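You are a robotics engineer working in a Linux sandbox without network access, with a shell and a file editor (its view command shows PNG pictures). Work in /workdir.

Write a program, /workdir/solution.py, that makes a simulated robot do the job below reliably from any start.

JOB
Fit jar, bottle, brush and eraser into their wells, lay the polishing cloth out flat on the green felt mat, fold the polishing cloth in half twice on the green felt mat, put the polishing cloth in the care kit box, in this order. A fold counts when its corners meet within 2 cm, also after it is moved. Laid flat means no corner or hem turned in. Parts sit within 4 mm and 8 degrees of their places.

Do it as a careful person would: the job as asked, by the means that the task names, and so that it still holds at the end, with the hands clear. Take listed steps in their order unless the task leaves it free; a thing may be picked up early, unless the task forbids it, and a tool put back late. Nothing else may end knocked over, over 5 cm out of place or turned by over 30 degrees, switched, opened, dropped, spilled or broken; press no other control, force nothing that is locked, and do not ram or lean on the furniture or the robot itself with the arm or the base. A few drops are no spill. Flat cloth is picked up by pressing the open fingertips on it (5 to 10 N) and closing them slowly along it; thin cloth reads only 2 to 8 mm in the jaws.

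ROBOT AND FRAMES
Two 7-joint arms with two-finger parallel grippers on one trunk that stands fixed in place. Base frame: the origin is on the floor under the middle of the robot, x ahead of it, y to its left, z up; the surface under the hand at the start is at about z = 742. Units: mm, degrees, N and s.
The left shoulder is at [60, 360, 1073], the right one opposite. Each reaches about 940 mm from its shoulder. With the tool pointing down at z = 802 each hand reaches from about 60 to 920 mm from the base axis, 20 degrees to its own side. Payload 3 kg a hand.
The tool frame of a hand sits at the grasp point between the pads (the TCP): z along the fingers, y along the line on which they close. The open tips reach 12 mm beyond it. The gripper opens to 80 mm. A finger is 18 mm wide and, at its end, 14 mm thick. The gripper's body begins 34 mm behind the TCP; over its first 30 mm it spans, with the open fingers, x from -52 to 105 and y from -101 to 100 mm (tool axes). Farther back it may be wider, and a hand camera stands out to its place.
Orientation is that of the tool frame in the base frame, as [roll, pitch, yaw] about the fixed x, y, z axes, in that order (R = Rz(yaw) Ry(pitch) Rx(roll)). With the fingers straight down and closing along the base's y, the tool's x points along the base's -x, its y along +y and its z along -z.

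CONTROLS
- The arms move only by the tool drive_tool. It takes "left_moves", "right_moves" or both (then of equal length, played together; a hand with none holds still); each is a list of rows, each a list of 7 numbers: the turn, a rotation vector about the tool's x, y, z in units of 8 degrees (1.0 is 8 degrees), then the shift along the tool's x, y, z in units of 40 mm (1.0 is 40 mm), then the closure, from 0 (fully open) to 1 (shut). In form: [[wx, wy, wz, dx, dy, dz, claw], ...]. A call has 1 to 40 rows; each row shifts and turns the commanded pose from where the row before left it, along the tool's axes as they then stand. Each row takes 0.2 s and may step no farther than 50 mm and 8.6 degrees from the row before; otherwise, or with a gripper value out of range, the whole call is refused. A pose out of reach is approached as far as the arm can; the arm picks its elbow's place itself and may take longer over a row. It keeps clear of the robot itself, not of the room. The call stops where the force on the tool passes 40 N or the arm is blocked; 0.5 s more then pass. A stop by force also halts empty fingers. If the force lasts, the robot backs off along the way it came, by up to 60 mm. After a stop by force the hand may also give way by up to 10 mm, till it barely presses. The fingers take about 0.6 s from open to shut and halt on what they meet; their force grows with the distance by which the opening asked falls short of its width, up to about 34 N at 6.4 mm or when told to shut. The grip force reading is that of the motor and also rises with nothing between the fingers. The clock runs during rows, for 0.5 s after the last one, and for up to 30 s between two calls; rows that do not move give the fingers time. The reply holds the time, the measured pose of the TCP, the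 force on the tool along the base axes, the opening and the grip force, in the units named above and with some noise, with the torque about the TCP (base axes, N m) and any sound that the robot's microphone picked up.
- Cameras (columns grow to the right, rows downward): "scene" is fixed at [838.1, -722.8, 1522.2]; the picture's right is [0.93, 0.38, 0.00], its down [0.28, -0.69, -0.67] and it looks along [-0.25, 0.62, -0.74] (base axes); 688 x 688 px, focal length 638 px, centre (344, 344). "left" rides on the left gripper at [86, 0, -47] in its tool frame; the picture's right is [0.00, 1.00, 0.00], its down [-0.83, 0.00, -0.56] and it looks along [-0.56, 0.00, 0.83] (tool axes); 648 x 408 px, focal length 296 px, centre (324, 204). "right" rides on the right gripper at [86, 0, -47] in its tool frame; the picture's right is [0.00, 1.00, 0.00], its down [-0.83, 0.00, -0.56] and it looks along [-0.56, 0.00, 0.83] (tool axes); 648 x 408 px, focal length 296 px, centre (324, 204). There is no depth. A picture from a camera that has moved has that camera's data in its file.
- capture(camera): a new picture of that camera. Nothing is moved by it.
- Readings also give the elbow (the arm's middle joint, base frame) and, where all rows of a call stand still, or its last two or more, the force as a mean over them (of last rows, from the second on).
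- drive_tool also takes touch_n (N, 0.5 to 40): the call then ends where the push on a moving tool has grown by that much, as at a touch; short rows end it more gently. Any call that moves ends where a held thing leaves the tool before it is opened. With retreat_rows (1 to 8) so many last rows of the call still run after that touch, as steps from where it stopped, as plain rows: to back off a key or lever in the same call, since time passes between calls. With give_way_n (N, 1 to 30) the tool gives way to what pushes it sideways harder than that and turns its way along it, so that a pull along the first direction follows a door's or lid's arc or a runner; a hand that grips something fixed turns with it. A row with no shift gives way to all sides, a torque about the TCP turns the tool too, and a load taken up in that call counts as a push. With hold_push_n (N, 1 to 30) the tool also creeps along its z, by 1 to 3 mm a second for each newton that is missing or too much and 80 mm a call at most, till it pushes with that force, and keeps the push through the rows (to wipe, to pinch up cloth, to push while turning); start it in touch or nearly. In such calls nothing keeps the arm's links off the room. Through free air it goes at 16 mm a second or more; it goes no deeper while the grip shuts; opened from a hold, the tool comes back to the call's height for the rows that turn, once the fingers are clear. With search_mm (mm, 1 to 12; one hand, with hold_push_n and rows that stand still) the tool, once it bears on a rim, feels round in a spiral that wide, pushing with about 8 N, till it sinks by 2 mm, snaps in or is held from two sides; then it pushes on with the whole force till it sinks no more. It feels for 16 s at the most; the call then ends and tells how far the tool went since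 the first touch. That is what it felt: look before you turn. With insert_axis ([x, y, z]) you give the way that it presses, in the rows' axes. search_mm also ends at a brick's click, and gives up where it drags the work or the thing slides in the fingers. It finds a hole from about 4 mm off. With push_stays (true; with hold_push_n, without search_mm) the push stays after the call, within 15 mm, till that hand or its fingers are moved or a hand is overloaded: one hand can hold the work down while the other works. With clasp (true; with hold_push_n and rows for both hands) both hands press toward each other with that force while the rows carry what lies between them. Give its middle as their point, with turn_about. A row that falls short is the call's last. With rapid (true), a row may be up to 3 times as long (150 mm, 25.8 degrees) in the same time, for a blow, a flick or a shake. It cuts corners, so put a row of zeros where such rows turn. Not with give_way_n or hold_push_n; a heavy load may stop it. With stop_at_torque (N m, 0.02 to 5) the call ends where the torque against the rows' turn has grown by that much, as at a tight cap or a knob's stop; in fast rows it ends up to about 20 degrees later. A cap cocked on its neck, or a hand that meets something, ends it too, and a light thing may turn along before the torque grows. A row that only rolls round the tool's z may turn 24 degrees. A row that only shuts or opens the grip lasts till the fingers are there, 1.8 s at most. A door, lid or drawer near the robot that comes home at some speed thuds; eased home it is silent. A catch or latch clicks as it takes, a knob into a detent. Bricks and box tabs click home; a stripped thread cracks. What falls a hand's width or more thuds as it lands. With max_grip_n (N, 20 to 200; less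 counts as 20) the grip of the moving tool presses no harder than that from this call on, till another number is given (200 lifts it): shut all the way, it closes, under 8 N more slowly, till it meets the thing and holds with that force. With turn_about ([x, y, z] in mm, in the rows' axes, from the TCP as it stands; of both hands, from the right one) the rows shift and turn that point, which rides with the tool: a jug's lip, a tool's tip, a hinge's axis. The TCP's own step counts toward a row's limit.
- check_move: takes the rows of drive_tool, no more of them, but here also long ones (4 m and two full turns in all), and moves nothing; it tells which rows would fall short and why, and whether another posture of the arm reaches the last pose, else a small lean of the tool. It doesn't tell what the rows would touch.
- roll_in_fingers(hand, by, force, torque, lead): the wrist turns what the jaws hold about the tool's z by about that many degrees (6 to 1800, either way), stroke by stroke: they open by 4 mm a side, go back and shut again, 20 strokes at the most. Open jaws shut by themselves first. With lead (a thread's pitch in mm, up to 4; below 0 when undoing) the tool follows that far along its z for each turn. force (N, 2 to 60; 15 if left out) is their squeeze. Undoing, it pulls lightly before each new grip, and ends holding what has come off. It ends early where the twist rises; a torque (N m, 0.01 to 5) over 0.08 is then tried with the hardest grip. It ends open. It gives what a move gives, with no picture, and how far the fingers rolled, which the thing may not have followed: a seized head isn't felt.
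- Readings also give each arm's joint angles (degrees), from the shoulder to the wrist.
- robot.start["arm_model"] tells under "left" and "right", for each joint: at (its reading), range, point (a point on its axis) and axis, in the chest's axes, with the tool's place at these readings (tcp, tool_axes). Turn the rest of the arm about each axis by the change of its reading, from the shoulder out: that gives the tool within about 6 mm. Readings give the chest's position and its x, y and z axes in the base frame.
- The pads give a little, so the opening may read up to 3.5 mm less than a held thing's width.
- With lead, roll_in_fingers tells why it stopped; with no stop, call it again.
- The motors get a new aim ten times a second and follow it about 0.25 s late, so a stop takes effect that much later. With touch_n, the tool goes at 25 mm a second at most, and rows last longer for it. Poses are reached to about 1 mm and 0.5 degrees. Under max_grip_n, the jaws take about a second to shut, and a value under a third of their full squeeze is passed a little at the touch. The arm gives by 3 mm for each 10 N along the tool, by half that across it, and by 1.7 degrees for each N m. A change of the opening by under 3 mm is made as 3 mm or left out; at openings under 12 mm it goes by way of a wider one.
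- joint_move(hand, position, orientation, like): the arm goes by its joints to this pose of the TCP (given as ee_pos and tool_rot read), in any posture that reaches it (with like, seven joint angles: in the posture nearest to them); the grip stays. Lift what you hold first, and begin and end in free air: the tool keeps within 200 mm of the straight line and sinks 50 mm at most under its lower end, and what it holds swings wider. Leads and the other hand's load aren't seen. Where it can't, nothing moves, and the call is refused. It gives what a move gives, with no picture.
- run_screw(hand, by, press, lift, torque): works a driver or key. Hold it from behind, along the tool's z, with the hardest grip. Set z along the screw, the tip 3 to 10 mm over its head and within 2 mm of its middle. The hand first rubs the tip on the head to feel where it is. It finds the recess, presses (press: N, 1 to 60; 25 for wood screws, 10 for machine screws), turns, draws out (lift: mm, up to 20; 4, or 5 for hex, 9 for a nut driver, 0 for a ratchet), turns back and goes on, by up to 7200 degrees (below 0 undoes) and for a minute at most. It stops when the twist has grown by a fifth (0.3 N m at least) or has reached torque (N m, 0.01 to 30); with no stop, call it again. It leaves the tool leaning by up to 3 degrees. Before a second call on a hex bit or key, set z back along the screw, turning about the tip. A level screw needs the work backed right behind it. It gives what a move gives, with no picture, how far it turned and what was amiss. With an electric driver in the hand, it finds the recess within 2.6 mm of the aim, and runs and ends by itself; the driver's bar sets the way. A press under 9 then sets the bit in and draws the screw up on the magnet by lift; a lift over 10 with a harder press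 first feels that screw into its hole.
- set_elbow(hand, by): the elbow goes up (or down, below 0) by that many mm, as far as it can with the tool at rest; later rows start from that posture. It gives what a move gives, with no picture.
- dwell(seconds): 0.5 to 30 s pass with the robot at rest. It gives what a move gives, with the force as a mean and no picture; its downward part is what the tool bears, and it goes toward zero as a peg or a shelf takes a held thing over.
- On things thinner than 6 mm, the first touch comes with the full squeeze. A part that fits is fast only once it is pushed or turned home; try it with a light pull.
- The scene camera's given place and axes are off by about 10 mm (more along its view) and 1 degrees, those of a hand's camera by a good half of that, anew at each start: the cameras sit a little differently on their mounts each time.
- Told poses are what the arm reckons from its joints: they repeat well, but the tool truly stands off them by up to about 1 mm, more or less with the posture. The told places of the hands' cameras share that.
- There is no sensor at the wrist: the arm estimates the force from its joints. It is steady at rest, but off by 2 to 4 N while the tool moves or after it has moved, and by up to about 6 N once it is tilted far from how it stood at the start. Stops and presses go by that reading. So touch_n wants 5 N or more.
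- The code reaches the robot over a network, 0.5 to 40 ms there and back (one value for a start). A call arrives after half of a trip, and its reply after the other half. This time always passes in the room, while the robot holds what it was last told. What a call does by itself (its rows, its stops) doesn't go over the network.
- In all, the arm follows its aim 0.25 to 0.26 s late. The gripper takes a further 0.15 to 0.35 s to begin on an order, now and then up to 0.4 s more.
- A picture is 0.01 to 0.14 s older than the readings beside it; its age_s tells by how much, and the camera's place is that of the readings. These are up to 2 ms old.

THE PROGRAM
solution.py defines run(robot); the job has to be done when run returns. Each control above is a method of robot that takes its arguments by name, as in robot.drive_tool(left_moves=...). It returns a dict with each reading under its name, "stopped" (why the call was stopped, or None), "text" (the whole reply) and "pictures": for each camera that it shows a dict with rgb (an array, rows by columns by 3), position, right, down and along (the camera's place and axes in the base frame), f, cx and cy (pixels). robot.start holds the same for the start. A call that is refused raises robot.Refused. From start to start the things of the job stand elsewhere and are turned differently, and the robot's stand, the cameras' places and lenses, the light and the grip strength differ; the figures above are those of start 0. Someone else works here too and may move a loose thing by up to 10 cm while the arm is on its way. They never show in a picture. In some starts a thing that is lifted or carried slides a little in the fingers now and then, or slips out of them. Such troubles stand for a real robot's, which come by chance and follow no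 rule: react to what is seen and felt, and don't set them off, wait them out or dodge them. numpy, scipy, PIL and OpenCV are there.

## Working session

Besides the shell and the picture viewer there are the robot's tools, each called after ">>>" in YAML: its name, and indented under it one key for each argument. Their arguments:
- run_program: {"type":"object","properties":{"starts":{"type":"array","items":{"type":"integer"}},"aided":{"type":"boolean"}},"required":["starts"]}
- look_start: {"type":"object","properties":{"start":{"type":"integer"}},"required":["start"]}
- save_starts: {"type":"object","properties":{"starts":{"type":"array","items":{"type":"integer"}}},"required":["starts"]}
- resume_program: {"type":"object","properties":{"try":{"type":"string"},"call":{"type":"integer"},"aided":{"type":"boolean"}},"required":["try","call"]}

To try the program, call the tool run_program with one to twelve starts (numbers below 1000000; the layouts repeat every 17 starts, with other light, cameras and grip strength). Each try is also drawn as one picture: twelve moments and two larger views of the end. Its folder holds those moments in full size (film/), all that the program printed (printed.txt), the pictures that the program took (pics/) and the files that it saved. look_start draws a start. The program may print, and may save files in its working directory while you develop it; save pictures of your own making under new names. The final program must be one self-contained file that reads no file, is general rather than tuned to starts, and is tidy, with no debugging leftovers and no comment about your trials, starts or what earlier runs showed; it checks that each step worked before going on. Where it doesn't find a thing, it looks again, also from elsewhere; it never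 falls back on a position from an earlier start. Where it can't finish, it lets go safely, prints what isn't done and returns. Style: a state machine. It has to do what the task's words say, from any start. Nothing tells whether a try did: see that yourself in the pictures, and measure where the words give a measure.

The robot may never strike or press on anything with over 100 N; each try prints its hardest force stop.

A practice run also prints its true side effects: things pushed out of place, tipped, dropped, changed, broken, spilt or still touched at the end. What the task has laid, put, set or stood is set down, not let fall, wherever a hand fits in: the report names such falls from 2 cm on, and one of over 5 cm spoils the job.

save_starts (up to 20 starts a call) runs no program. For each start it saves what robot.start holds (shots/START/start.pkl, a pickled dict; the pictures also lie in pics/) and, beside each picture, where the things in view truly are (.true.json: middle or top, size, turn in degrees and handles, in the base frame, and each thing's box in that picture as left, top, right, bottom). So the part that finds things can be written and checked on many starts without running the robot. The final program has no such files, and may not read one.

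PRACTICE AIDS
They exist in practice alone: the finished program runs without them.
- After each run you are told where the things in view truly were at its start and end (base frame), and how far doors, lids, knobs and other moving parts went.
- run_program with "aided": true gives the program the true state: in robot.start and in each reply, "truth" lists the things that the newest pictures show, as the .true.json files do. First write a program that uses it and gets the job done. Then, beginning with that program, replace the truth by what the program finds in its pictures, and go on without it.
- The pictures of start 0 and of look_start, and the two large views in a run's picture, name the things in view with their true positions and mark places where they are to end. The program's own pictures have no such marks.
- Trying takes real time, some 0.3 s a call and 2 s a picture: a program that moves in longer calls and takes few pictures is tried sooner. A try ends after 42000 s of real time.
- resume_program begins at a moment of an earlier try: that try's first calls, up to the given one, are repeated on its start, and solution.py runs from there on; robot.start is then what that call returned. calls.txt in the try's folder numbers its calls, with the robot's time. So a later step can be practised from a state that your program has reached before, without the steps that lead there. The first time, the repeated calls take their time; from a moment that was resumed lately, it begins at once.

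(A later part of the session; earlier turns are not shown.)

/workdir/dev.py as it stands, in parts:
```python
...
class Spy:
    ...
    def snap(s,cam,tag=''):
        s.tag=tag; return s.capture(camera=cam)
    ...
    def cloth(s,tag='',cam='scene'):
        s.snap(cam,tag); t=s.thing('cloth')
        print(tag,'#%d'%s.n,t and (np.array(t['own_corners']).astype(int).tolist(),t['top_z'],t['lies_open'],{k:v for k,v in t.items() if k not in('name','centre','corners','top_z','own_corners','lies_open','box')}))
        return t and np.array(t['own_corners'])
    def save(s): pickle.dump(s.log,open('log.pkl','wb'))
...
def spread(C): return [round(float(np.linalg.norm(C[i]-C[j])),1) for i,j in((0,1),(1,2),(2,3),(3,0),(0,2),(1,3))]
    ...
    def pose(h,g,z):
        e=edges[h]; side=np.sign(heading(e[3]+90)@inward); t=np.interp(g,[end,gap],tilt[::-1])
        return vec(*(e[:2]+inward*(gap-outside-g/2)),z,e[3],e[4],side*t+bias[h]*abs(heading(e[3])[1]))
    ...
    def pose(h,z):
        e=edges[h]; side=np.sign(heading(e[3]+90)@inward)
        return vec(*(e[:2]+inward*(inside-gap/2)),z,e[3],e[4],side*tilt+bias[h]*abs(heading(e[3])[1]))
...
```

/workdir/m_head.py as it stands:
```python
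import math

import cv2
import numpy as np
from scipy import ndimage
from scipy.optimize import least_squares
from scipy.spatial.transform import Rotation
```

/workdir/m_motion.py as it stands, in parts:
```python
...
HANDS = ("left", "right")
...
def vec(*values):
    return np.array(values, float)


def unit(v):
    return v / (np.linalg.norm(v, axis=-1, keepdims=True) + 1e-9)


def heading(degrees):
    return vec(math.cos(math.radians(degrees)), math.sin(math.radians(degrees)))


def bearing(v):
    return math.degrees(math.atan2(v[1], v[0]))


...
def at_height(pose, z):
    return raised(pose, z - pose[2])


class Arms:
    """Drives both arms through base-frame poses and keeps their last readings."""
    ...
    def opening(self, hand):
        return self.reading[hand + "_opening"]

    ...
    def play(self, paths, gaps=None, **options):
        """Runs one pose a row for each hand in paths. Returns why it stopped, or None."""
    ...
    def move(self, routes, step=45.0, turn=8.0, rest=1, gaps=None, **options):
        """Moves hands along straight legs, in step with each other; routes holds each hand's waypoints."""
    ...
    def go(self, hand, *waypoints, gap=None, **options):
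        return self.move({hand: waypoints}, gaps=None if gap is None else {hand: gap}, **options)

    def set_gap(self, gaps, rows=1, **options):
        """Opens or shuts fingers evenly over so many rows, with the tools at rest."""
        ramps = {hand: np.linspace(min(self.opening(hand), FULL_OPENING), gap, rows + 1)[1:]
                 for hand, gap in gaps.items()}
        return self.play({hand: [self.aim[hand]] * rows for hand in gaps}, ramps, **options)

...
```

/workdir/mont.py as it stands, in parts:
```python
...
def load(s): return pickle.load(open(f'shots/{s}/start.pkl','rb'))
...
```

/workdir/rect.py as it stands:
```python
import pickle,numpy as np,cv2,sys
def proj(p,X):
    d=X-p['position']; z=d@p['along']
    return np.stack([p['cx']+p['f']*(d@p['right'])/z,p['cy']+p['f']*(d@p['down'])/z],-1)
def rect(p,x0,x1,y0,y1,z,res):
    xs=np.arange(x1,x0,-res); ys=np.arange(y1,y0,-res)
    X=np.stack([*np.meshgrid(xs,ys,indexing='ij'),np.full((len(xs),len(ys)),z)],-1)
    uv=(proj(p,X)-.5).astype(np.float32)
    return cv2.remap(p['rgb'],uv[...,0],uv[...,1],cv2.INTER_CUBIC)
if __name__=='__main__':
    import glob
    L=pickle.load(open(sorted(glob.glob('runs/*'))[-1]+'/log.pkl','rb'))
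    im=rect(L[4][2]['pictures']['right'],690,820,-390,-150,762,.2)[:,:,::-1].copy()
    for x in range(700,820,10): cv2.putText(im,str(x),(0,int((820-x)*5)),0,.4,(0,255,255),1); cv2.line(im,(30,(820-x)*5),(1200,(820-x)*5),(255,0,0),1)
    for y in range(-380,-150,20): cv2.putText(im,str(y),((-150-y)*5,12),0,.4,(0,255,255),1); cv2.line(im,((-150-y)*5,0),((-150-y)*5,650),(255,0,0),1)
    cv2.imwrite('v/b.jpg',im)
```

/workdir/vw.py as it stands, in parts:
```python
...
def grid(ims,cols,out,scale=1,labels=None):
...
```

>>> resume_program:
  try: "029_start10"
  call: 200
  aided: true

```text
start 10: the program ran to its end; ended at 300 s after 13 calls; force stops 0; side effects: none; picture: runs/030_start10/film.png
truly, at the start (base frame, mm): shoe cream jar middle [737.0, -102.0, 763.0], turned 55.0 degrees; sole wash bottle middle [649.0, -152.0, 788.0], turned -33.0 degrees; polish brush middle [583.0, -143.0, 760.0], turned -86.0 degrees; suede eraser middle [587.0, -61.0, 758.0], turned -165.0 degrees; polishing cloth middle [727.0, 243.0, 753.0], its own corners [[623.0, 332.0, 744.0], [550.0, 220.0, 743.0], [834.0, 187.0, 743.0], [899.0, 280.0, 749.0]], 39% lying open; green felt mat top [710.0, -15.0, 742.0], turned 90.0 degrees; care kit box top [616.0, -320.0, 746.0], turned -90.0 degrees; care kit box middle [655.0, -320.0, 755.0], turned -90.0 degrees
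truly, at the end (base frame, mm): shoe cream jar middle [758.0, -256.0, 771.0], turned 28.0 degrees; sole wash bottle middle [757.0, -312.0, 796.0], turned -44.0 degrees; polish brush middle [775.0, -378.0, 768.0], turned -90.0 degrees; suede eraser middle [734.0, -379.0, 766.0], turned -90.0 degrees; polishing cloth middle [627.0, -1.0, 748.0], its own corners [[692.0, 67.0, 745.0], [735.0, 42.0, 746.0], [699.0, 80.0, 744.0], [683.0, 67.0, 743.0]], 31% lying open; green felt mat top [710.0, -15.0, 742.0], turned 90.0 degrees; care kit box top [616.0, -321.0, 746.0], turned -90.0 degrees; sale header middle [780.0, 560.0, 781.0], turned -90.0 degrees; care kit box middle [655.0, -321.0, 755.0], turned -90.0 degrees
hang #2 ([[759, 65, 775], [771, 40, 743], [783, 74, 780], [754, 65, 775]], 928.0, 0.11, {})
down #6 ([[692, 66, 745], [735, 40, 746], [699, 78, 745], [683, 67, 743]], 796.0, 0.26, {})
fold2 #12 ([[692, 67, 745], [735, 42, 746], [699, 80, 744], [683, 67, 743]], 779.0, 0.31, {})
[49.7, 52.4, 20.6, 9.2, 14.8, 57.8]
```

```bash
cd /workdir; python3 vw.py - 3 0.8
```

```text
(no output)
```

View /workdir/v/a.jpg

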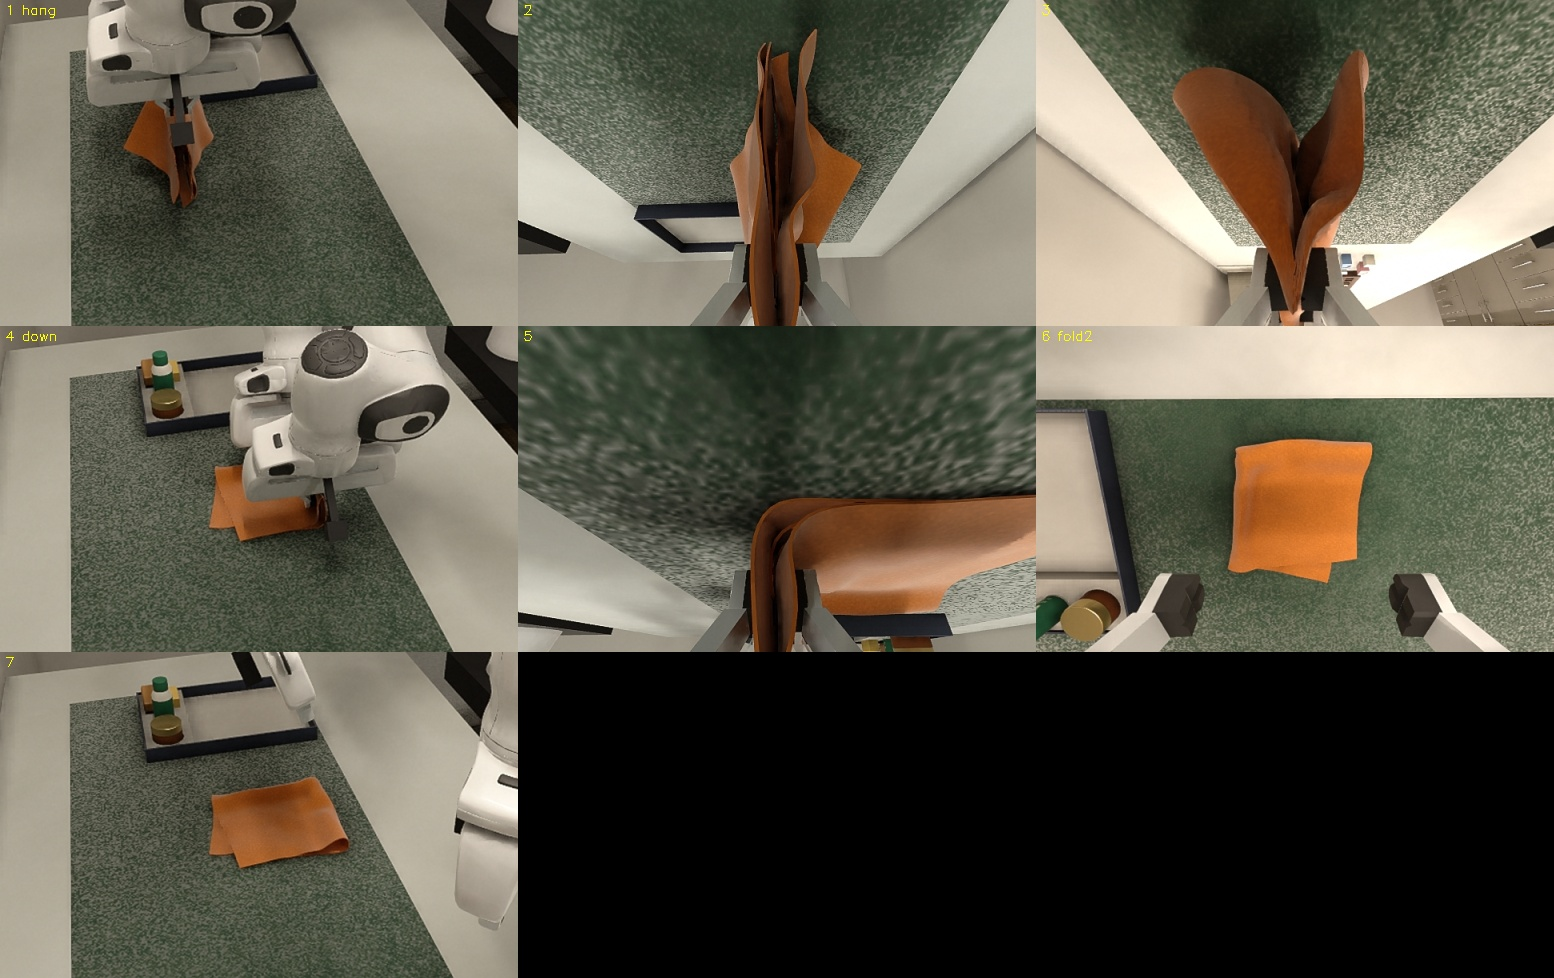

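```bash
cd /workdir; cat >> dev.py <<'E'
def bear(a,poses,force,ref=758.5):
    """position-controlled press; returns the commanded poses"""
    a.move({h:[at_height(p,ref+3)] for h,p in poses.items()},step=15,rest=1)
    a.move({h:[at_height(p,ref-.25*force)] for h,p in poses.items()},step=3,rest=1)
    Q={h:at_height(p,a.pose(h)[2]-.3*force) for h,p in poses.items()}
    a.move({h:[Q[h]] for h in Q},rest=1)
    return Q
def gather4(a,r,Q,stages=((60,4),(40,4),(16,5)),shut=True):
    for g,n in stages:
        for _ in range(4):
            g0=max(a.opening(h) for h in Q)
            if g0<g+3: break
            m=max(1,round((g0-g)/5))
            if not a.play({h:[Q[h]]*m for h in Q},{h:np.linspace(min(a.opening(h),80),g,m+1)[1:] for h in Q}): break
            for h in Q: a.gap[h]=a.opening(h)
            a.move({h:[Q[h]] for h in Q},rest=1)
        if r: r.cloth(str(g),'left')
    if shut: a.play({h:[Q[h]] for h in Q},{h:0 for h in Q})
    print('gather',{h:(a.opening(h),a.reading[h+'_grip_force'],a.pose(h).round(1).tolist()) for h in Q})
E
cat > solution.py <<'E'
exec(open('/workdir/dev.py').read())
def run(robot):
    r=Spy(robot); a=Arms(r)
    try:
        C=r.cloth('0')[:,:2]; force=20
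        L=(C[0]+C[3])/2; R=(C[1]+C[2])/2; u=unit(L-R); d=vec(-u[1],u[0]); yaw=bearing(u)-90
        M=(L+R)/2+u*2
        P={'left':vec(*(M+d*26),0,yaw-180,20,-.6*force/16),'right':vec(*(M+d*122),0,yaw,20,.4*force/16)}
        print(P)
        Q=bear(a,P,force); gather4(a,r,Q)
        r.cloth('pinched'); r.snap('left'); r.snap('right')
        def both(*pts,**k): a.move({h:[vec(*(P[h][:2]+u*s),z,*P[h][3:5],0) for s,z in pts] for h in HANDS},**k)
        both((0,800),step=20); r.cloth('800')
        both((0,860),(-30,900),(-80,905),step=25,rest=2); r.cloth('hang'); r.snap('left'); r.snap('right')
    finally: r.save()
E
```

```text
(no output)
```

>>> resume_program:
  try: "022_start10"
  call: 191
  aided: true

```text
start 10: the program ran to its end; ended at 290 s after 21 calls; force stops 0; side effects: care cloth is still touched; picture: runs/031_start10/film.png
truly, at the start (base frame, mm): shoe cream jar middle [737.0, -102.0, 763.0], turned 55.0 degrees; sole wash bottle middle [649.0, -152.0, 788.0], turned -33.0 degrees; polish brush middle [583.0, -143.0, 760.0], turned -86.0 degrees; suede eraser middle [587.0, -61.0, 758.0], turned -165.0 degrees; polishing cloth middle [727.0, 243.0, 753.0], its own corners [[623.0, 332.0, 744.0], [550.0, 220.0, 743.0], [834.0, 187.0, 743.0], [899.0, 280.0, 749.0]], 39% lying open; green felt mat top [710.0, -15.0, 742.0], turned 90.0 degrees; care kit box top [616.0, -320.0, 746.0], turned -90.0 degrees; care kit box middle [655.0, -320.0, 755.0], turned -90.0 degrees
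truly, at the end (base frame, mm): polishing cloth middle [755.0, -9.0, 843.0], its own corners [[751.0, 55.0, 777.0], [753.0, 37.0, 743.0], [782.0, 69.0, 778.0], [745.0, 51.0, 776.0]], 12% lying open; green felt mat top [710.0, -15.0, 742.0], turned 90.0 degrees; care kit box top [616.0, -321.0, 746.0], turned -90.0 degrees; care kit box middle [655.0, -321.0, 755.0], turned -90.0 degrees
0 #1 ([[533, 75, 743], [837, 62, 745], [832, 66, 746], [527, 77, 745]], 763.0, 0.51, {})
{'left': array([679.22771544,  44.09892288,   0.        , -92.25679393,
        20.        ,  -0.75      ]), 'right': array([ 6.75447399e+02, -5.18266170e+01,  0.00000000e+00,  8.77432061e+01,
        2.00000000e+01,  5.00000000e-01])}
60 #6 ([[543, 76, 743], [827, 64, 745], [822, 67, 746], [538, 78, 745]], 762.0, 0.47, {})
40 #8 ([[553, 76, 743], [817, 65, 745], [812, 68, 745], [548, 78, 745]], 767.0, 0.46, {})
16 #11 ([[568, 79, 743], [815, 61, 746], [801, 71, 745], [563, 78, 746]], 780.0, 0.42, {})
gather {'left': (3.6, 43.4, [680.1, 42.3, 759.2, -92.5, 20.0, -0.5]), 'right': (3.6, 42.8, [676.3, -50.0, 759.0, 87.6, 20.0, 0.3])}
pinched #13 ([[570, 77, 743], [815, 61, 747], [793, 77, 744], [565, 75, 745]], 781.0, 0.41, {})
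800 #17 ([[580, 74, 743], [807, 61, 747], [779, 79, 744], [575, 72, 745]], 820.0, 0.37, {})
hang #19 ([[751, 55, 777], [753, 37, 743], [787, 69, 779], [746, 51, 776]], 926.0, 0.13, {})
```

```bash
cd /workdir; python3 vw.py - 3 0.7 left right; grep -v pic $(ls -d runs/* | tail -1)/trace.txt | cut -c1-300
```

```text
#2 t=274.9 real 9 n=4   | l [680.0, 43.5, 761.6] [-179.3, 20.1, 87.6] F[1.2, 0.9, -0.2] T[-0.07, -0.02, 0.1] o79.8 g0 | r [675.9, -51.1, 761.6] [179.6, 20.4, -91.8] F[1.5, -1.4, -0.6] T[0.4, 0.14, 0.03] o79.8 g0
#3 t=276.3 real 13 n=4   | l [680.0, 43.6, 759.2] [-179.9, 20.0, 87.5] F[-2.0, 1.1, 9.2] T[0.02, -0.32, 0.15] o79.6 g0 | r [676.1, -50.3, 758.6] [-180.0, 20.4, -91.5] F[-1.2, -0.7, 9.6] T[0.17, 0.02, 0.2] o79.8 g0
#4 t=277.2 real 9 n=2   | l [680.0, 43.6, 759.2] [-179.9, 20.0, 87.5] F[-1.7, 1.1, 8.8] T[0.01, -0.3, 0.15] o79.6 g0 | r [676.1, -50.3, 758.6] [-180.0, 20.4, -91.5] F[-2.0, -0.9, 11.5] T[0.14, 0.04, 0.19] o79.6 g0
#5 t=279.3 real 21 n=4   | l [681.3, 43.3, 758.8] [-179.9, 19.9, 87.5] F[0.5, 0.0, 10.1] T[-0.09, -0.21, 0.07] o59.0 g2 | r [677.3, -50.0, 758.7] [-180.0, 20.3, -91.8] F[1.4, -1.2, 10.7] T[0.17, 0.15, 0.08] o58.4 g2
#7 t=281.5 real 22 n=4   | l [681.1, 43.0, 758.8] [-179.9, 20.0, 87.5] F[0.7, -0.5, 10.8] T[0.02, -0.2, 0.07] o38.8 g2 | r [677.1, -50.0, 758.7] [179.9, 20.4, -91.9] F[2.7, 1.4, 11.2] T[0.14, 0.1, 0.06] o38.4 g2
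#9 t=283.8 real 27 n=5  stopped in row 5 (left hand): the held thing left the tool; the commanded pose is now the measured one | l [681.4, 42.2, 759.6] [-179.6, 20.0, 87.6] F[-1.1, 0.4, 1.5] T[-0.19, -0.09, 0.09] o14.0 g0 | r [677.1, -49.7, 759.2] [179.7, 20.5, -91.9] F[1.9, -1.3, 2.5] T[0.36, 0.24,
#10 t=285.2 real 20 n=2   | l [680.9, 42.7, 759.1] [-179.6, 20.0, 87.6] F[0.8, -1.3, 9.7] T[-0.13, -0.22, 0.06] o12.6 g3 | r [677.0, -50.4, 758.7] [180.0, 20.2, -91.8] F[2.7, 0.2, 11.9] T[0.37, 0.29, 0.08] o13.4 g6
#12 t=286.4 real 18 n=1   | l [680.1, 42.3, 759.2] [-179.5, 20.0, 87.5] F[-0.7, -2.1, 9.3] T[-0.13, -0.16, 0.07] o3.6 g43 | r [676.3, -50.0, 759.0] [179.7, 20.0, -92.4] F[2.2, 0.7, 12.2] T[0.45, 0.29, 0.0] o3.6 g43
#16 t=287.8 real 22 n=4   | l [678.2, 42.9, 798.5] [-179.9, 20.3, 87.8] F[1.1, -2.8, -2.5] T[-0.21, 0.15, 0.08] o3.6 g43 | r [675.8, -50.6, 799.5] [179.6, 20.1, -92.3] F[2.5, 1.2, 0.4] T[0.29, 0.2, -0.08] o3.6 g43
#18 t=290.4 real 37 n=10   | l [757.9, 39.4, 903.7] [-180.0, 20.3, 87.8] F[0.4, -3.9, -0.6] T[-0.06, 0.12, 0.16] o3.6 g43 | r [755.1, -53.9, 904.5] [179.7, 20.2, -92.2] F[2.8, 1.4, 0.7] T[0.26, 0.29, -0.03] o3.6 g43
```

View /workdir/v/a.jpg

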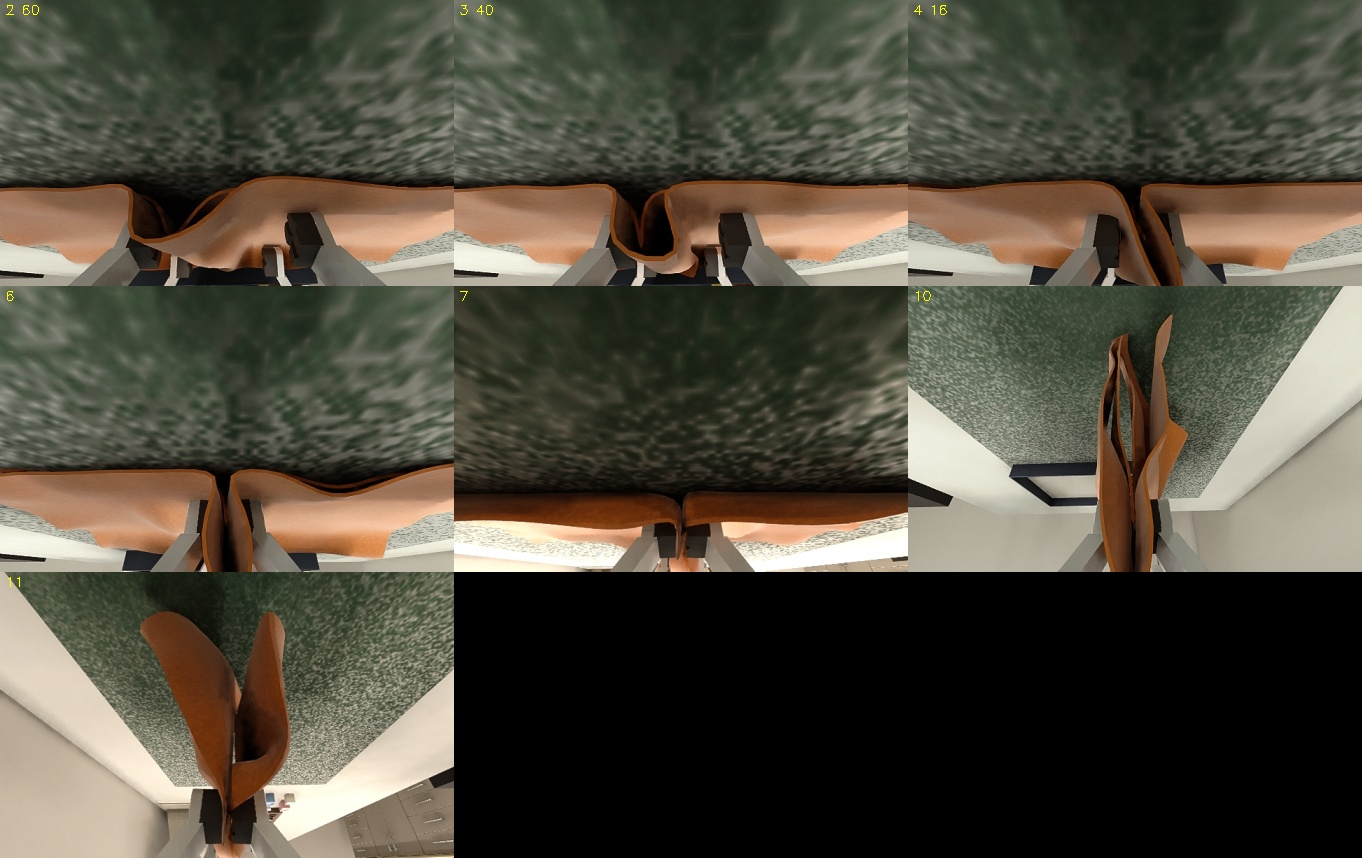

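```bash
cd /workdir; cat > zm.py <<'E'
import pickle,numpy as np,cv2,sys,glob
from vw import grid
d=sys.argv[1]
if d=='-': d=sorted(glob.glob('runs/*'))[-1]
L=pickle.load(open(d+'/log.pkl','rb'))
x0,y0,x1,y1=map(int,sys.argv[2].split(',')); sc=float(sys.argv[3]); ims=[]
for i in map(int,sys.argv[5:]):
    im=L[i][2]['pictures'][L[i][1]]['rgb'][y0:y1,x0:x1,::-1]
    ims.append((255*(im/255.)**.55).astype(np.uint8))
grid(ims,int(sys.argv[4]),'v/a.jpg',sc,sys.argv[5:])
E
python3 zm.py - 230,200,420,408 2.2 3 3 4 6 10
```

```text
(no output)
```

View /workdir/v/a.jpg

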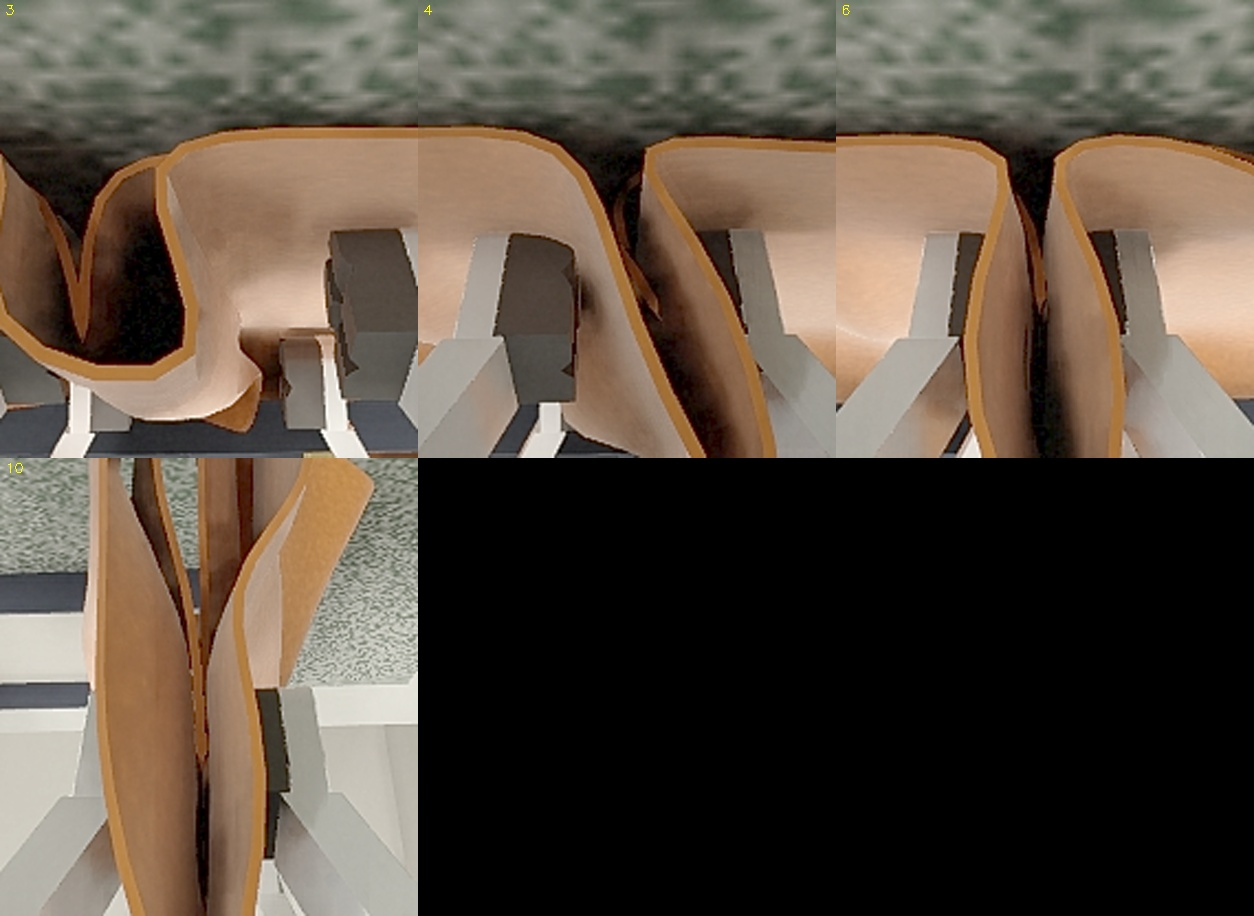

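```bash
cd /workdir; cat >> dev.py <<'E'
def bear(a,poses,force,ref=758.5,gap=None):
    a.move({h:[at_height(p,ref+3)] for h,p in poses.items()},step=15,rest=1,gaps=gap and {h:gap for h in poses})
    Q={h:at_height(p,ref-.55*force) for h,p in poses.items()}
    a.move({h:[Q[h]] for h in Q},step=3,rest=1)
    return Q
E
cat > solution.py <<'E'
exec(open('/workdir/dev.py').read())
def run(robot):
    r=Spy(robot); a=Arms(r)
    try:
        C=r.cloth('0')[:,:2]; force=10
        L=(C[0]+C[3])/2; R=(C[1]+C[2])/2; u=unit(L-R); d=vec(-u[1],u[0]); yaw=bearing(u)-90
        M=(L+R)/2+u*1
        P={'left':vec(*(M+d*26),0,yaw-180,20,-.6*force/16),'right':vec(*(M+d*124),0,yaw,20,.4*force/16)}
        a.move({h:[at_height(P[h],800)] for h in P},gaps={h:46 for h in P})
        Q=bear(a,{'right':P['right']},force,gap=46); gather4(a,None,Q,stages=((16,5),))
        r.cloth('right','left'); r.snap('right')
        a.go('right',at_height(P['right'],780),step=10); r.cloth('up','left'); r.snap('scene')
        Q=bear(a,{'left':P['left']},force,gap=46); r.snap('left','pressed'); gather4(a,r,Q,stages=((30,3),(16,3)))
        r.cloth('pinched','left')
        def both(*pts,**k): a.move({h:[vec(*(P[h][:2]+u*s),z,*P[h][3:5],0) for s,z in pts] for h in HANDS},**k)
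        both((0,800),step=20); r.cloth('800')
        both((0,860),(-30,900),(-80,905),step=25,rest=2); r.cloth('hang'); r.snap('left'); r.snap('right')
    finally: r.save()
E
```

```text
(no output)
```

>>> resume_program:
  try: "022_start10"
  call: 191
  aided: true

```text
start 10: the program ran to its end; ended at 303 s after 27 calls; force stops 0; side effects: care cloth is still touched; picture: runs/032_start10/film.png
truly, at the start (base frame, mm): shoe cream jar middle [737.0, -102.0, 763.0], turned 55.0 degrees; sole wash bottle middle [649.0, -152.0, 788.0], turned -33.0 degrees; polish brush middle [583.0, -143.0, 760.0], turned -86.0 degrees; suede eraser middle [587.0, -61.0, 758.0], turned -165.0 degrees; polishing cloth middle [727.0, 243.0, 753.0], its own corners [[623.0, 332.0, 744.0], [550.0, 220.0, 743.0], [834.0, 187.0, 743.0], [899.0, 280.0, 749.0]], 39% lying open; green felt mat top [710.0, -15.0, 742.0], turned 90.0 degrees; care kit box top [616.0, -320.0, 746.0], turned -90.0 degrees; care kit box middle [655.0, -320.0, 755.0], turned -90.0 degrees
truly, at the end (base frame, mm): polishing cloth middle [755.0, -46.0, 822.0], its own corners [[679.0, -116.0, 743.0], [778.0, -29.0, 746.0], [780.0, 39.0, 759.0], [752.0, 33.0, 757.0]], 16% lying open; green felt mat top [710.0, -15.0, 742.0], turned 90.0 degrees; care kit box top [616.0, -321.0, 746.0], turned -90.0 degrees; care kit box middle [655.0, -321.0, 755.0], turned -90.0 degrees
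0 #1 ([[533, 75, 743], [837, 62, 745], [832, 66, 746], [527, 77, 745]], 763.0, 0.51, {})
gather {'right': (4.4, 6.5, [677.4, -53.3, 758.5, 87.8, 20.2, 0.1])}
right #8 ([[534, 61, 743], [836, 44, 745], [828, 44, 746], [532, 56, 747]], 760.0, 0.47, {})
up #11 ([[534, 53, 743], [832, 37, 745], [824, 37, 746], [532, 48, 747]], 780.0, 0.47, {})
30 #17 ([[537, 55, 743], [828, 40, 745], [821, 40, 746], [539, 54, 745]], 781.0, 0.46, {})
16 #19 ([[537, 55, 743], [827, 40, 746], [815, 46, 745], [548, 60, 745]], 781.0, 0.45, {})
gather {'left': (2.4, 42.9, [682.1, 43.6, 759.4, -92.6, 20.3, 0.0])}
pinched #21 ([[537, 55, 743], [827, 39, 747], [812, 49, 744], [551, 63, 746]], 781.0, 0.46, {})
800 #23 ([[540, 49, 743], [822, 36, 747], [805, 49, 744], [558, 61, 744]], 805.0, 0.44, {})
hang #25 ([[679, -115, 743], [778, -29, 746], [782, 40, 759], [755, 33, 757]], 911.0, 0.16, {})
```

```bash
cd /workdir; python3 vw.py - 3 0.7 left right
```

```text
(no output)
```

View /workdir/v/a.jpg

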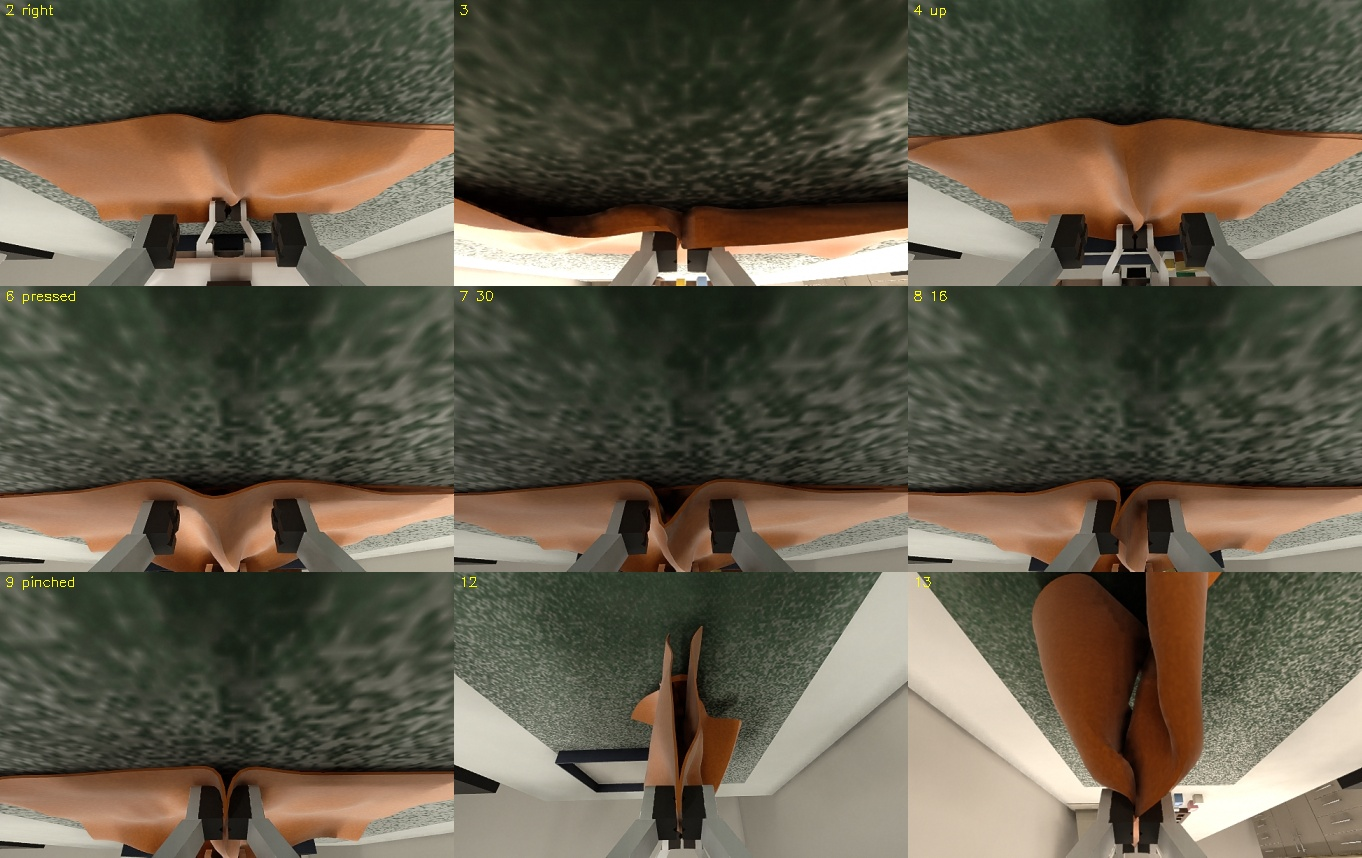

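```bash
cd /workdir; grep -v pic runs/032_start10/trace.txt | cut -c1-260 | head -9; sed -n 200,206p runs/032_start10/calls.txt; cat > solution.py <<'E'
exec(open('/workdir/dev.py').read())
def run(robot):
    r=Spy(robot); a=Arms(r); a.gap['right']=0
    try:
        force=15; yaw=87.7; u=heading(yaw+90); d=vec(-u[1],u[0])
        P={h:a.pose(h) for h in HANDS}
        P['left'][3:]=yaw-180,20,-.6*force/16; P['right'][3:]=yaw,20,0
        a.move({'right':[at_height(P['right'],810)+vec(*(-d*12),0,0,0,0)],'left':[at_height(P['left'],790)]},step=10,gaps={'left':80}); r.cloth('up','left'); r.snap('scene')
        P['left'][:2]+=d*6
        Q=bear(a,{'left':P['left']},force,gap=80); r.snap('left','pressed'); gather4(a,r,Q)
        r.cloth('pinched','left'); P['right']=a.aim['right'].copy()
        def both(*pts,**k): a.move({h:[vec(*(P[h][:2]+u*s),z,*P[h][3:5],0) for s,z in pts] for h in HANDS},**k)
        both((0,810),step=20); r.cloth('800')
        both((0,860),(-30,900),(-80,905),step=25,rest=2); r.cloth('hang'); r.snap('left'); r.snap('right')
    finally: r.save()
E
```

```text
#2 t=275.1 real 6 n=2   | l [681.0, 43.9, 800.5] [-179.9, 20.1, 87.4] F[1.4, -0.7, 0.2] T[0.11, 0.23, 0.05] o45.8 g0 | r [676.9, -53.4, 799.4] [179.7, 20.4, -91.9] F[1.4, -1.7, -0.8] T[0.36, -0.01, -0.02] o45.8 g0
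#3 t=276.4 real 11 n=4   | r [677.0, -52.8, 761.0] [179.8, 20.4, -91.9] F[2.2, -0.7, 2.3] T[0.17, 0.16, 0.2] o45.8 g0
#4 t=277.7 real 16 n=4   | r [678.0, -52.2, 759.1] [-179.4, 20.5, -91.6] F[1.2, -1.2, 13.5] T[0.16, -0.01, 0.18] o45.6 g0
#5 t=280.4 real 32 n=6  stopped in row 5 (right hand): the held thing left the tool; the commanded pose is now the measured one | r [677.6, -51.8, 758.9] [179.9, 20.3, -92.2] F[3.0, -1.2, 3.2] T[0.16, 0.35, 0.01] o18.8 g0
#6 t=281.8 real 18 n=2   | r [677.7, -52.6, 758.5] [-179.9, 20.4, -92.1] F[1.9, 1.2, 11.6] T[0.11, 0.41, -0.02] o17.4 g2
#7 t=287.3 real 64 n=1   | r [677.4, -53.3, 758.5] [179.9, 20.2, -92.2] F[2.6, 0.2, 10.5] T[0.18, 0.34, 0.03] o4.4 g6
#10 t=288.7 real 17 n=4   | r [676.6, -53.7, 780.2] [179.6, 20.1, -92.2] F[2.6, -0.3, -0.1] T[0.22, 0.22, 0.01] o2.4 g43
#13 t=290.1 real 17 n=4   | l [680.8, 44.0, 761.6] [-179.9, 20.2, 87.4] F[1.1, -0.2, 0.0] T[0.07, 0.17, 0.28] o45.8 g0
#14 t=291.4 real 18 n=4   | l [681.8, 43.6, 759.0] [179.8, 20.2, 87.4] F[-2.3, -0.1, 10.8] T[0.11, 0.08, 0.24] o45.8 g0
200 287.4 s capture
201 288.7 s drive_tool
202 288.7 s capture
203 288.8 s capture
204 290.1 s drive_tool
205 291.4 s drive_tool
206 291.4 s capture
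```

>>> resume_program:
  try: "032_start10"
  call: 202
  aided: true

```text
start 10: the program ran to its end; ended at 307 s after 22 calls; force stops 0; side effects: care cloth is still touched; picture: runs/033_start10/film.png
truly, at the start (base frame, mm): shoe cream jar middle [737.0, -102.0, 763.0], turned 55.0 degrees; sole wash bottle middle [649.0, -152.0, 788.0], turned -33.0 degrees; polish brush middle [583.0, -143.0, 760.0], turned -86.0 degrees; suede eraser middle [587.0, -61.0, 758.0], turned -165.0 degrees; polishing cloth middle [727.0, 243.0, 753.0], its own corners [[623.0, 332.0, 744.0], [550.0, 220.0, 743.0], [834.0, 187.0, 743.0], [899.0, 280.0, 749.0]], 39% lying open; green felt mat top [710.0, -15.0, 742.0], turned 90.0 degrees; care kit box top [616.0, -320.0, 746.0], turned -90.0 degrees; care kit box middle [655.0, -320.0, 755.0], turned -90.0 degrees
truly, at the end (base frame, mm): polishing cloth middle [753.0, -12.0, 851.0], its own corners [[753.0, 57.0, 777.0], [760.0, 41.0, 775.0], [760.0, 39.0, 780.0], [726.0, 50.0, 791.0]], 12% lying open; green felt mat top [710.0, -15.0, 742.0], turned 90.0 degrees; care kit box top [616.0, -321.0, 746.0], turned -90.0 degrees; care kit box middle [655.0, -321.0, 755.0], turned -90.0 degrees
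up #2 ([[533, 39, 743], [830, 27, 745], [823, 27, 746], [531, 34, 747]], 811.0, 0.44, {})
60 #9 ([[544, 47, 743], [823, 29, 745], [816, 30, 746], [543, 42, 746]], 811.0, 0.41, {})
40 #12 ([[553, 53, 743], [812, 36, 745], [806, 36, 746], [551, 48, 747]], 811.0, 0.4, {})
16 #14 ([[565, 63, 743], [801, 43, 745], [795, 43, 746], [563, 58, 745]], 811.0, 0.37, {})
gather {'left': (4.8, 27.6, [682.8, 37.5, 759.1, -92.4, 20.0, 0.2])}
pinched #16 ([[572, 67, 743], [795, 43, 745], [791, 43, 746], [570, 62, 746]], 811.0, 0.36, {})
800 #18 ([[594, 77, 743], [772, 49, 744], [766, 51, 745], [591, 73, 745]], 837.0, 0.31, {})
hang #20 ([[755, 57, 777], [762, 41, 775], [762, 40, 780], [729, 50, 791]], 931.0, 0.12, {})
```

```bash
cd /workdir; python3 vw.py - 3 0.7
```

```text
(no output)
```

View /workdir/v/a.jpg

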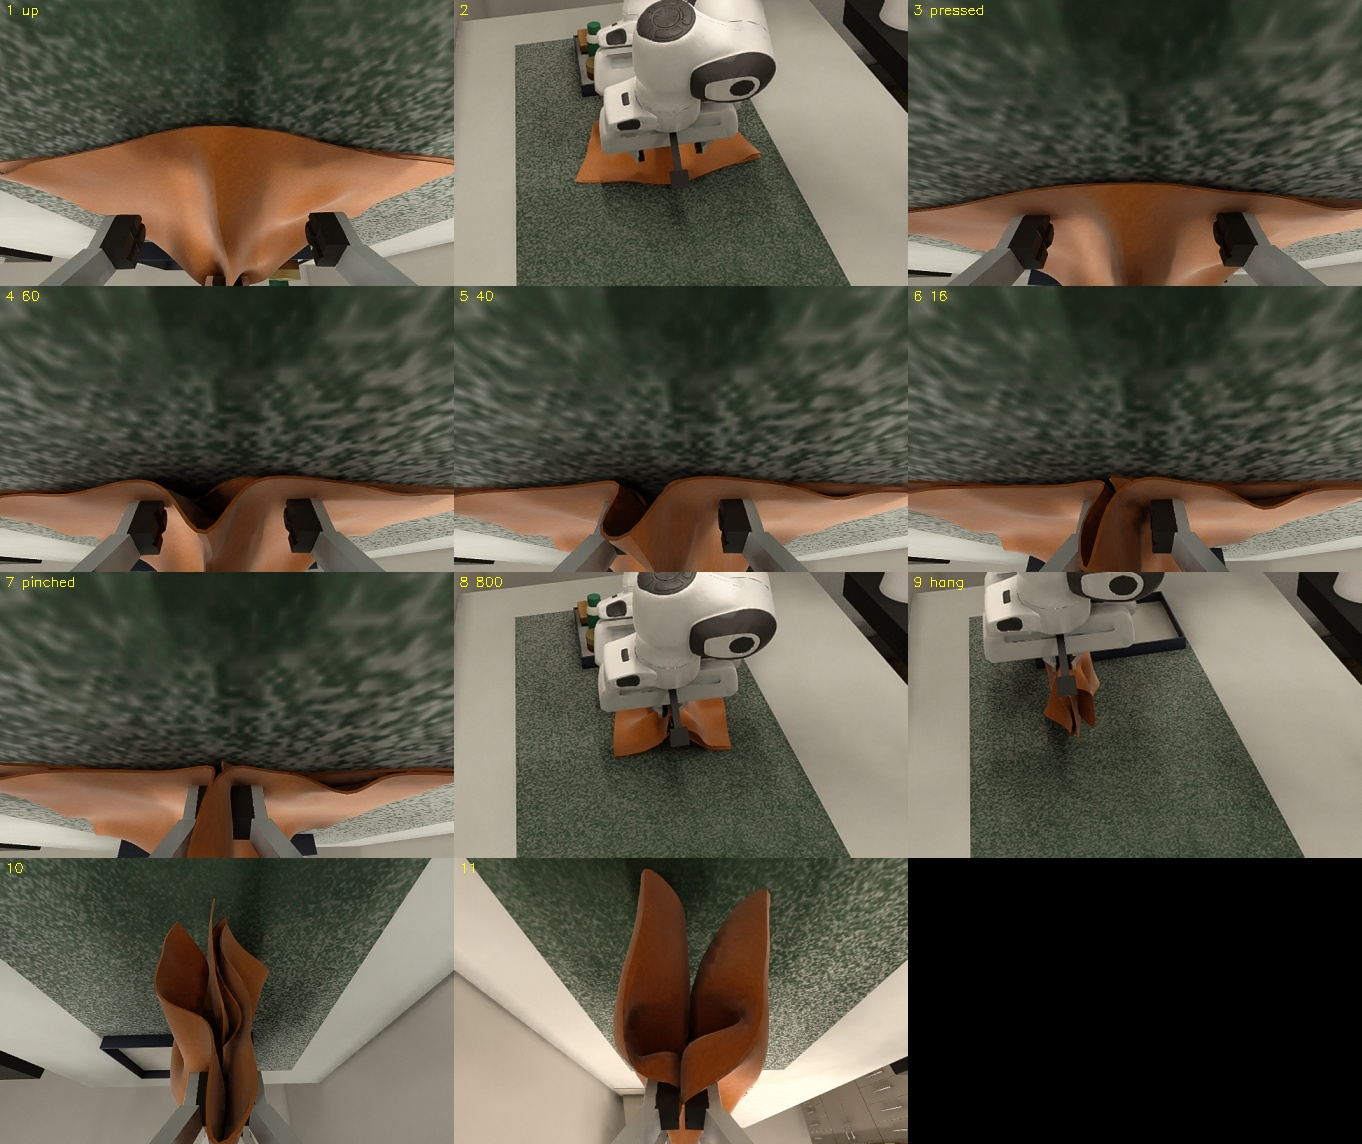

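```bash
cd /workdir; cat > solution.py <<'E'
exec(open('/workdir/dev.py').read())
def run(robot):
    r=Spy(robot); a=Arms(r)
    try:
        u=heading(177.7)
        P={h:a.pose(h)+vec(*(80*u),0,0,0,0) for h in HANDS}
        for h in HANDS: P[h][4:]=20,0; a.gap[h]=0
        def both(*pts,**k): a.move({h:[vec(*(P[h][:2]+u*s),z,*P[h][3:]) for s,z in pts] for h in HANDS},**k)
        both((-70,885),(-20,860),(10,840),(55,800),(80,782),(95,772),step=15,rest=0); r.cloth('down'); r.snap('left'); r.snap('right')
        a.set_gap({h:40 for h in HANDS},rows=1); both((115,820),step=20)
        a.move({'left':[vec(500,400,950,-45,0,0)],'right':[vec(580,-80,900,80,10,0)]},gaps={'left':80,'right':80})
        a.go('right',vec(600,0,950,0,-20,0),gap=80); print(spread(r.cloth('fold2','right'))); r.snap('scene')
    finally: r.save()
E
tail -1 runs/033_start10/calls.txt
```

```text
224 306.6 s capture
```

>>> resume_program:
  try: "033_start10"
  call: 224
  aided: true

```text
start 10: the program ran to its end; ended at 324 s after 10 calls; force stops 0; side effects: none; picture: runs/034_start10/film.png
truly, at the start (base frame, mm): shoe cream jar middle [737.0, -102.0, 763.0], turned 55.0 degrees; sole wash bottle middle [649.0, -152.0, 788.0], turned -33.0 degrees; polish brush middle [583.0, -143.0, 760.0], turned -86.0 degrees; suede eraser middle [587.0, -61.0, 758.0], turned -165.0 degrees; polishing cloth middle [727.0, 243.0, 753.0], its own corners [[623.0, 332.0, 744.0], [550.0, 220.0, 743.0], [834.0, 187.0, 743.0], [899.0, 280.0, 749.0]], 39% lying open; green felt mat top [710.0, -15.0, 742.0], turned 90.0 degrees; care kit box top [616.0, -320.0, 746.0], turned -90.0 degrees; care kit box middle [655.0, -320.0, 755.0], turned -90.0 degrees
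truly, at the end (base frame, mm): shoe cream jar middle [758.0, -256.0, 771.0], turned 28.0 degrees; sole wash bottle middle [757.0, -312.0, 796.0], turned -44.0 degrees; polish brush middle [775.0, -378.0, 768.0], turned -90.0 degrees; suede eraser middle [734.0, -379.0, 766.0], turned -90.0 degrees; polishing cloth middle [614.0, -8.0, 752.0], its own corners [[693.0, 55.0, 743.0], [701.0, 48.0, 746.0], [700.0, 52.0, 747.0], [655.0, 57.0, 743.0]], 25% lying open; green felt mat top [710.0, -15.0, 742.0], turned 90.0 degrees; care kit box top [616.0, -321.0, 746.0], turned -90.0 degrees; sale header middle [780.0, 560.0, 781.0], turned -90.0 degrees; care kit box middle [655.0, -321.0, 755.0], turned -90.0 degrees
down #2 ([[693, 56, 743], [697, 49, 746], [696, 51, 746], [655, 57, 743]], 798.0, 0.22, {})
fold2 #9 ([[693, 55, 743], [701, 48, 746], [700, 52, 747], [655, 57, 743]], 795.0, 0.25, {})
[11.0, 4.2, 45.5, 38.1, 8.6, 47.0]
```

```bash
cd /workdir; python3 vw.py - 3 0.7
```

```text
(no output)
```

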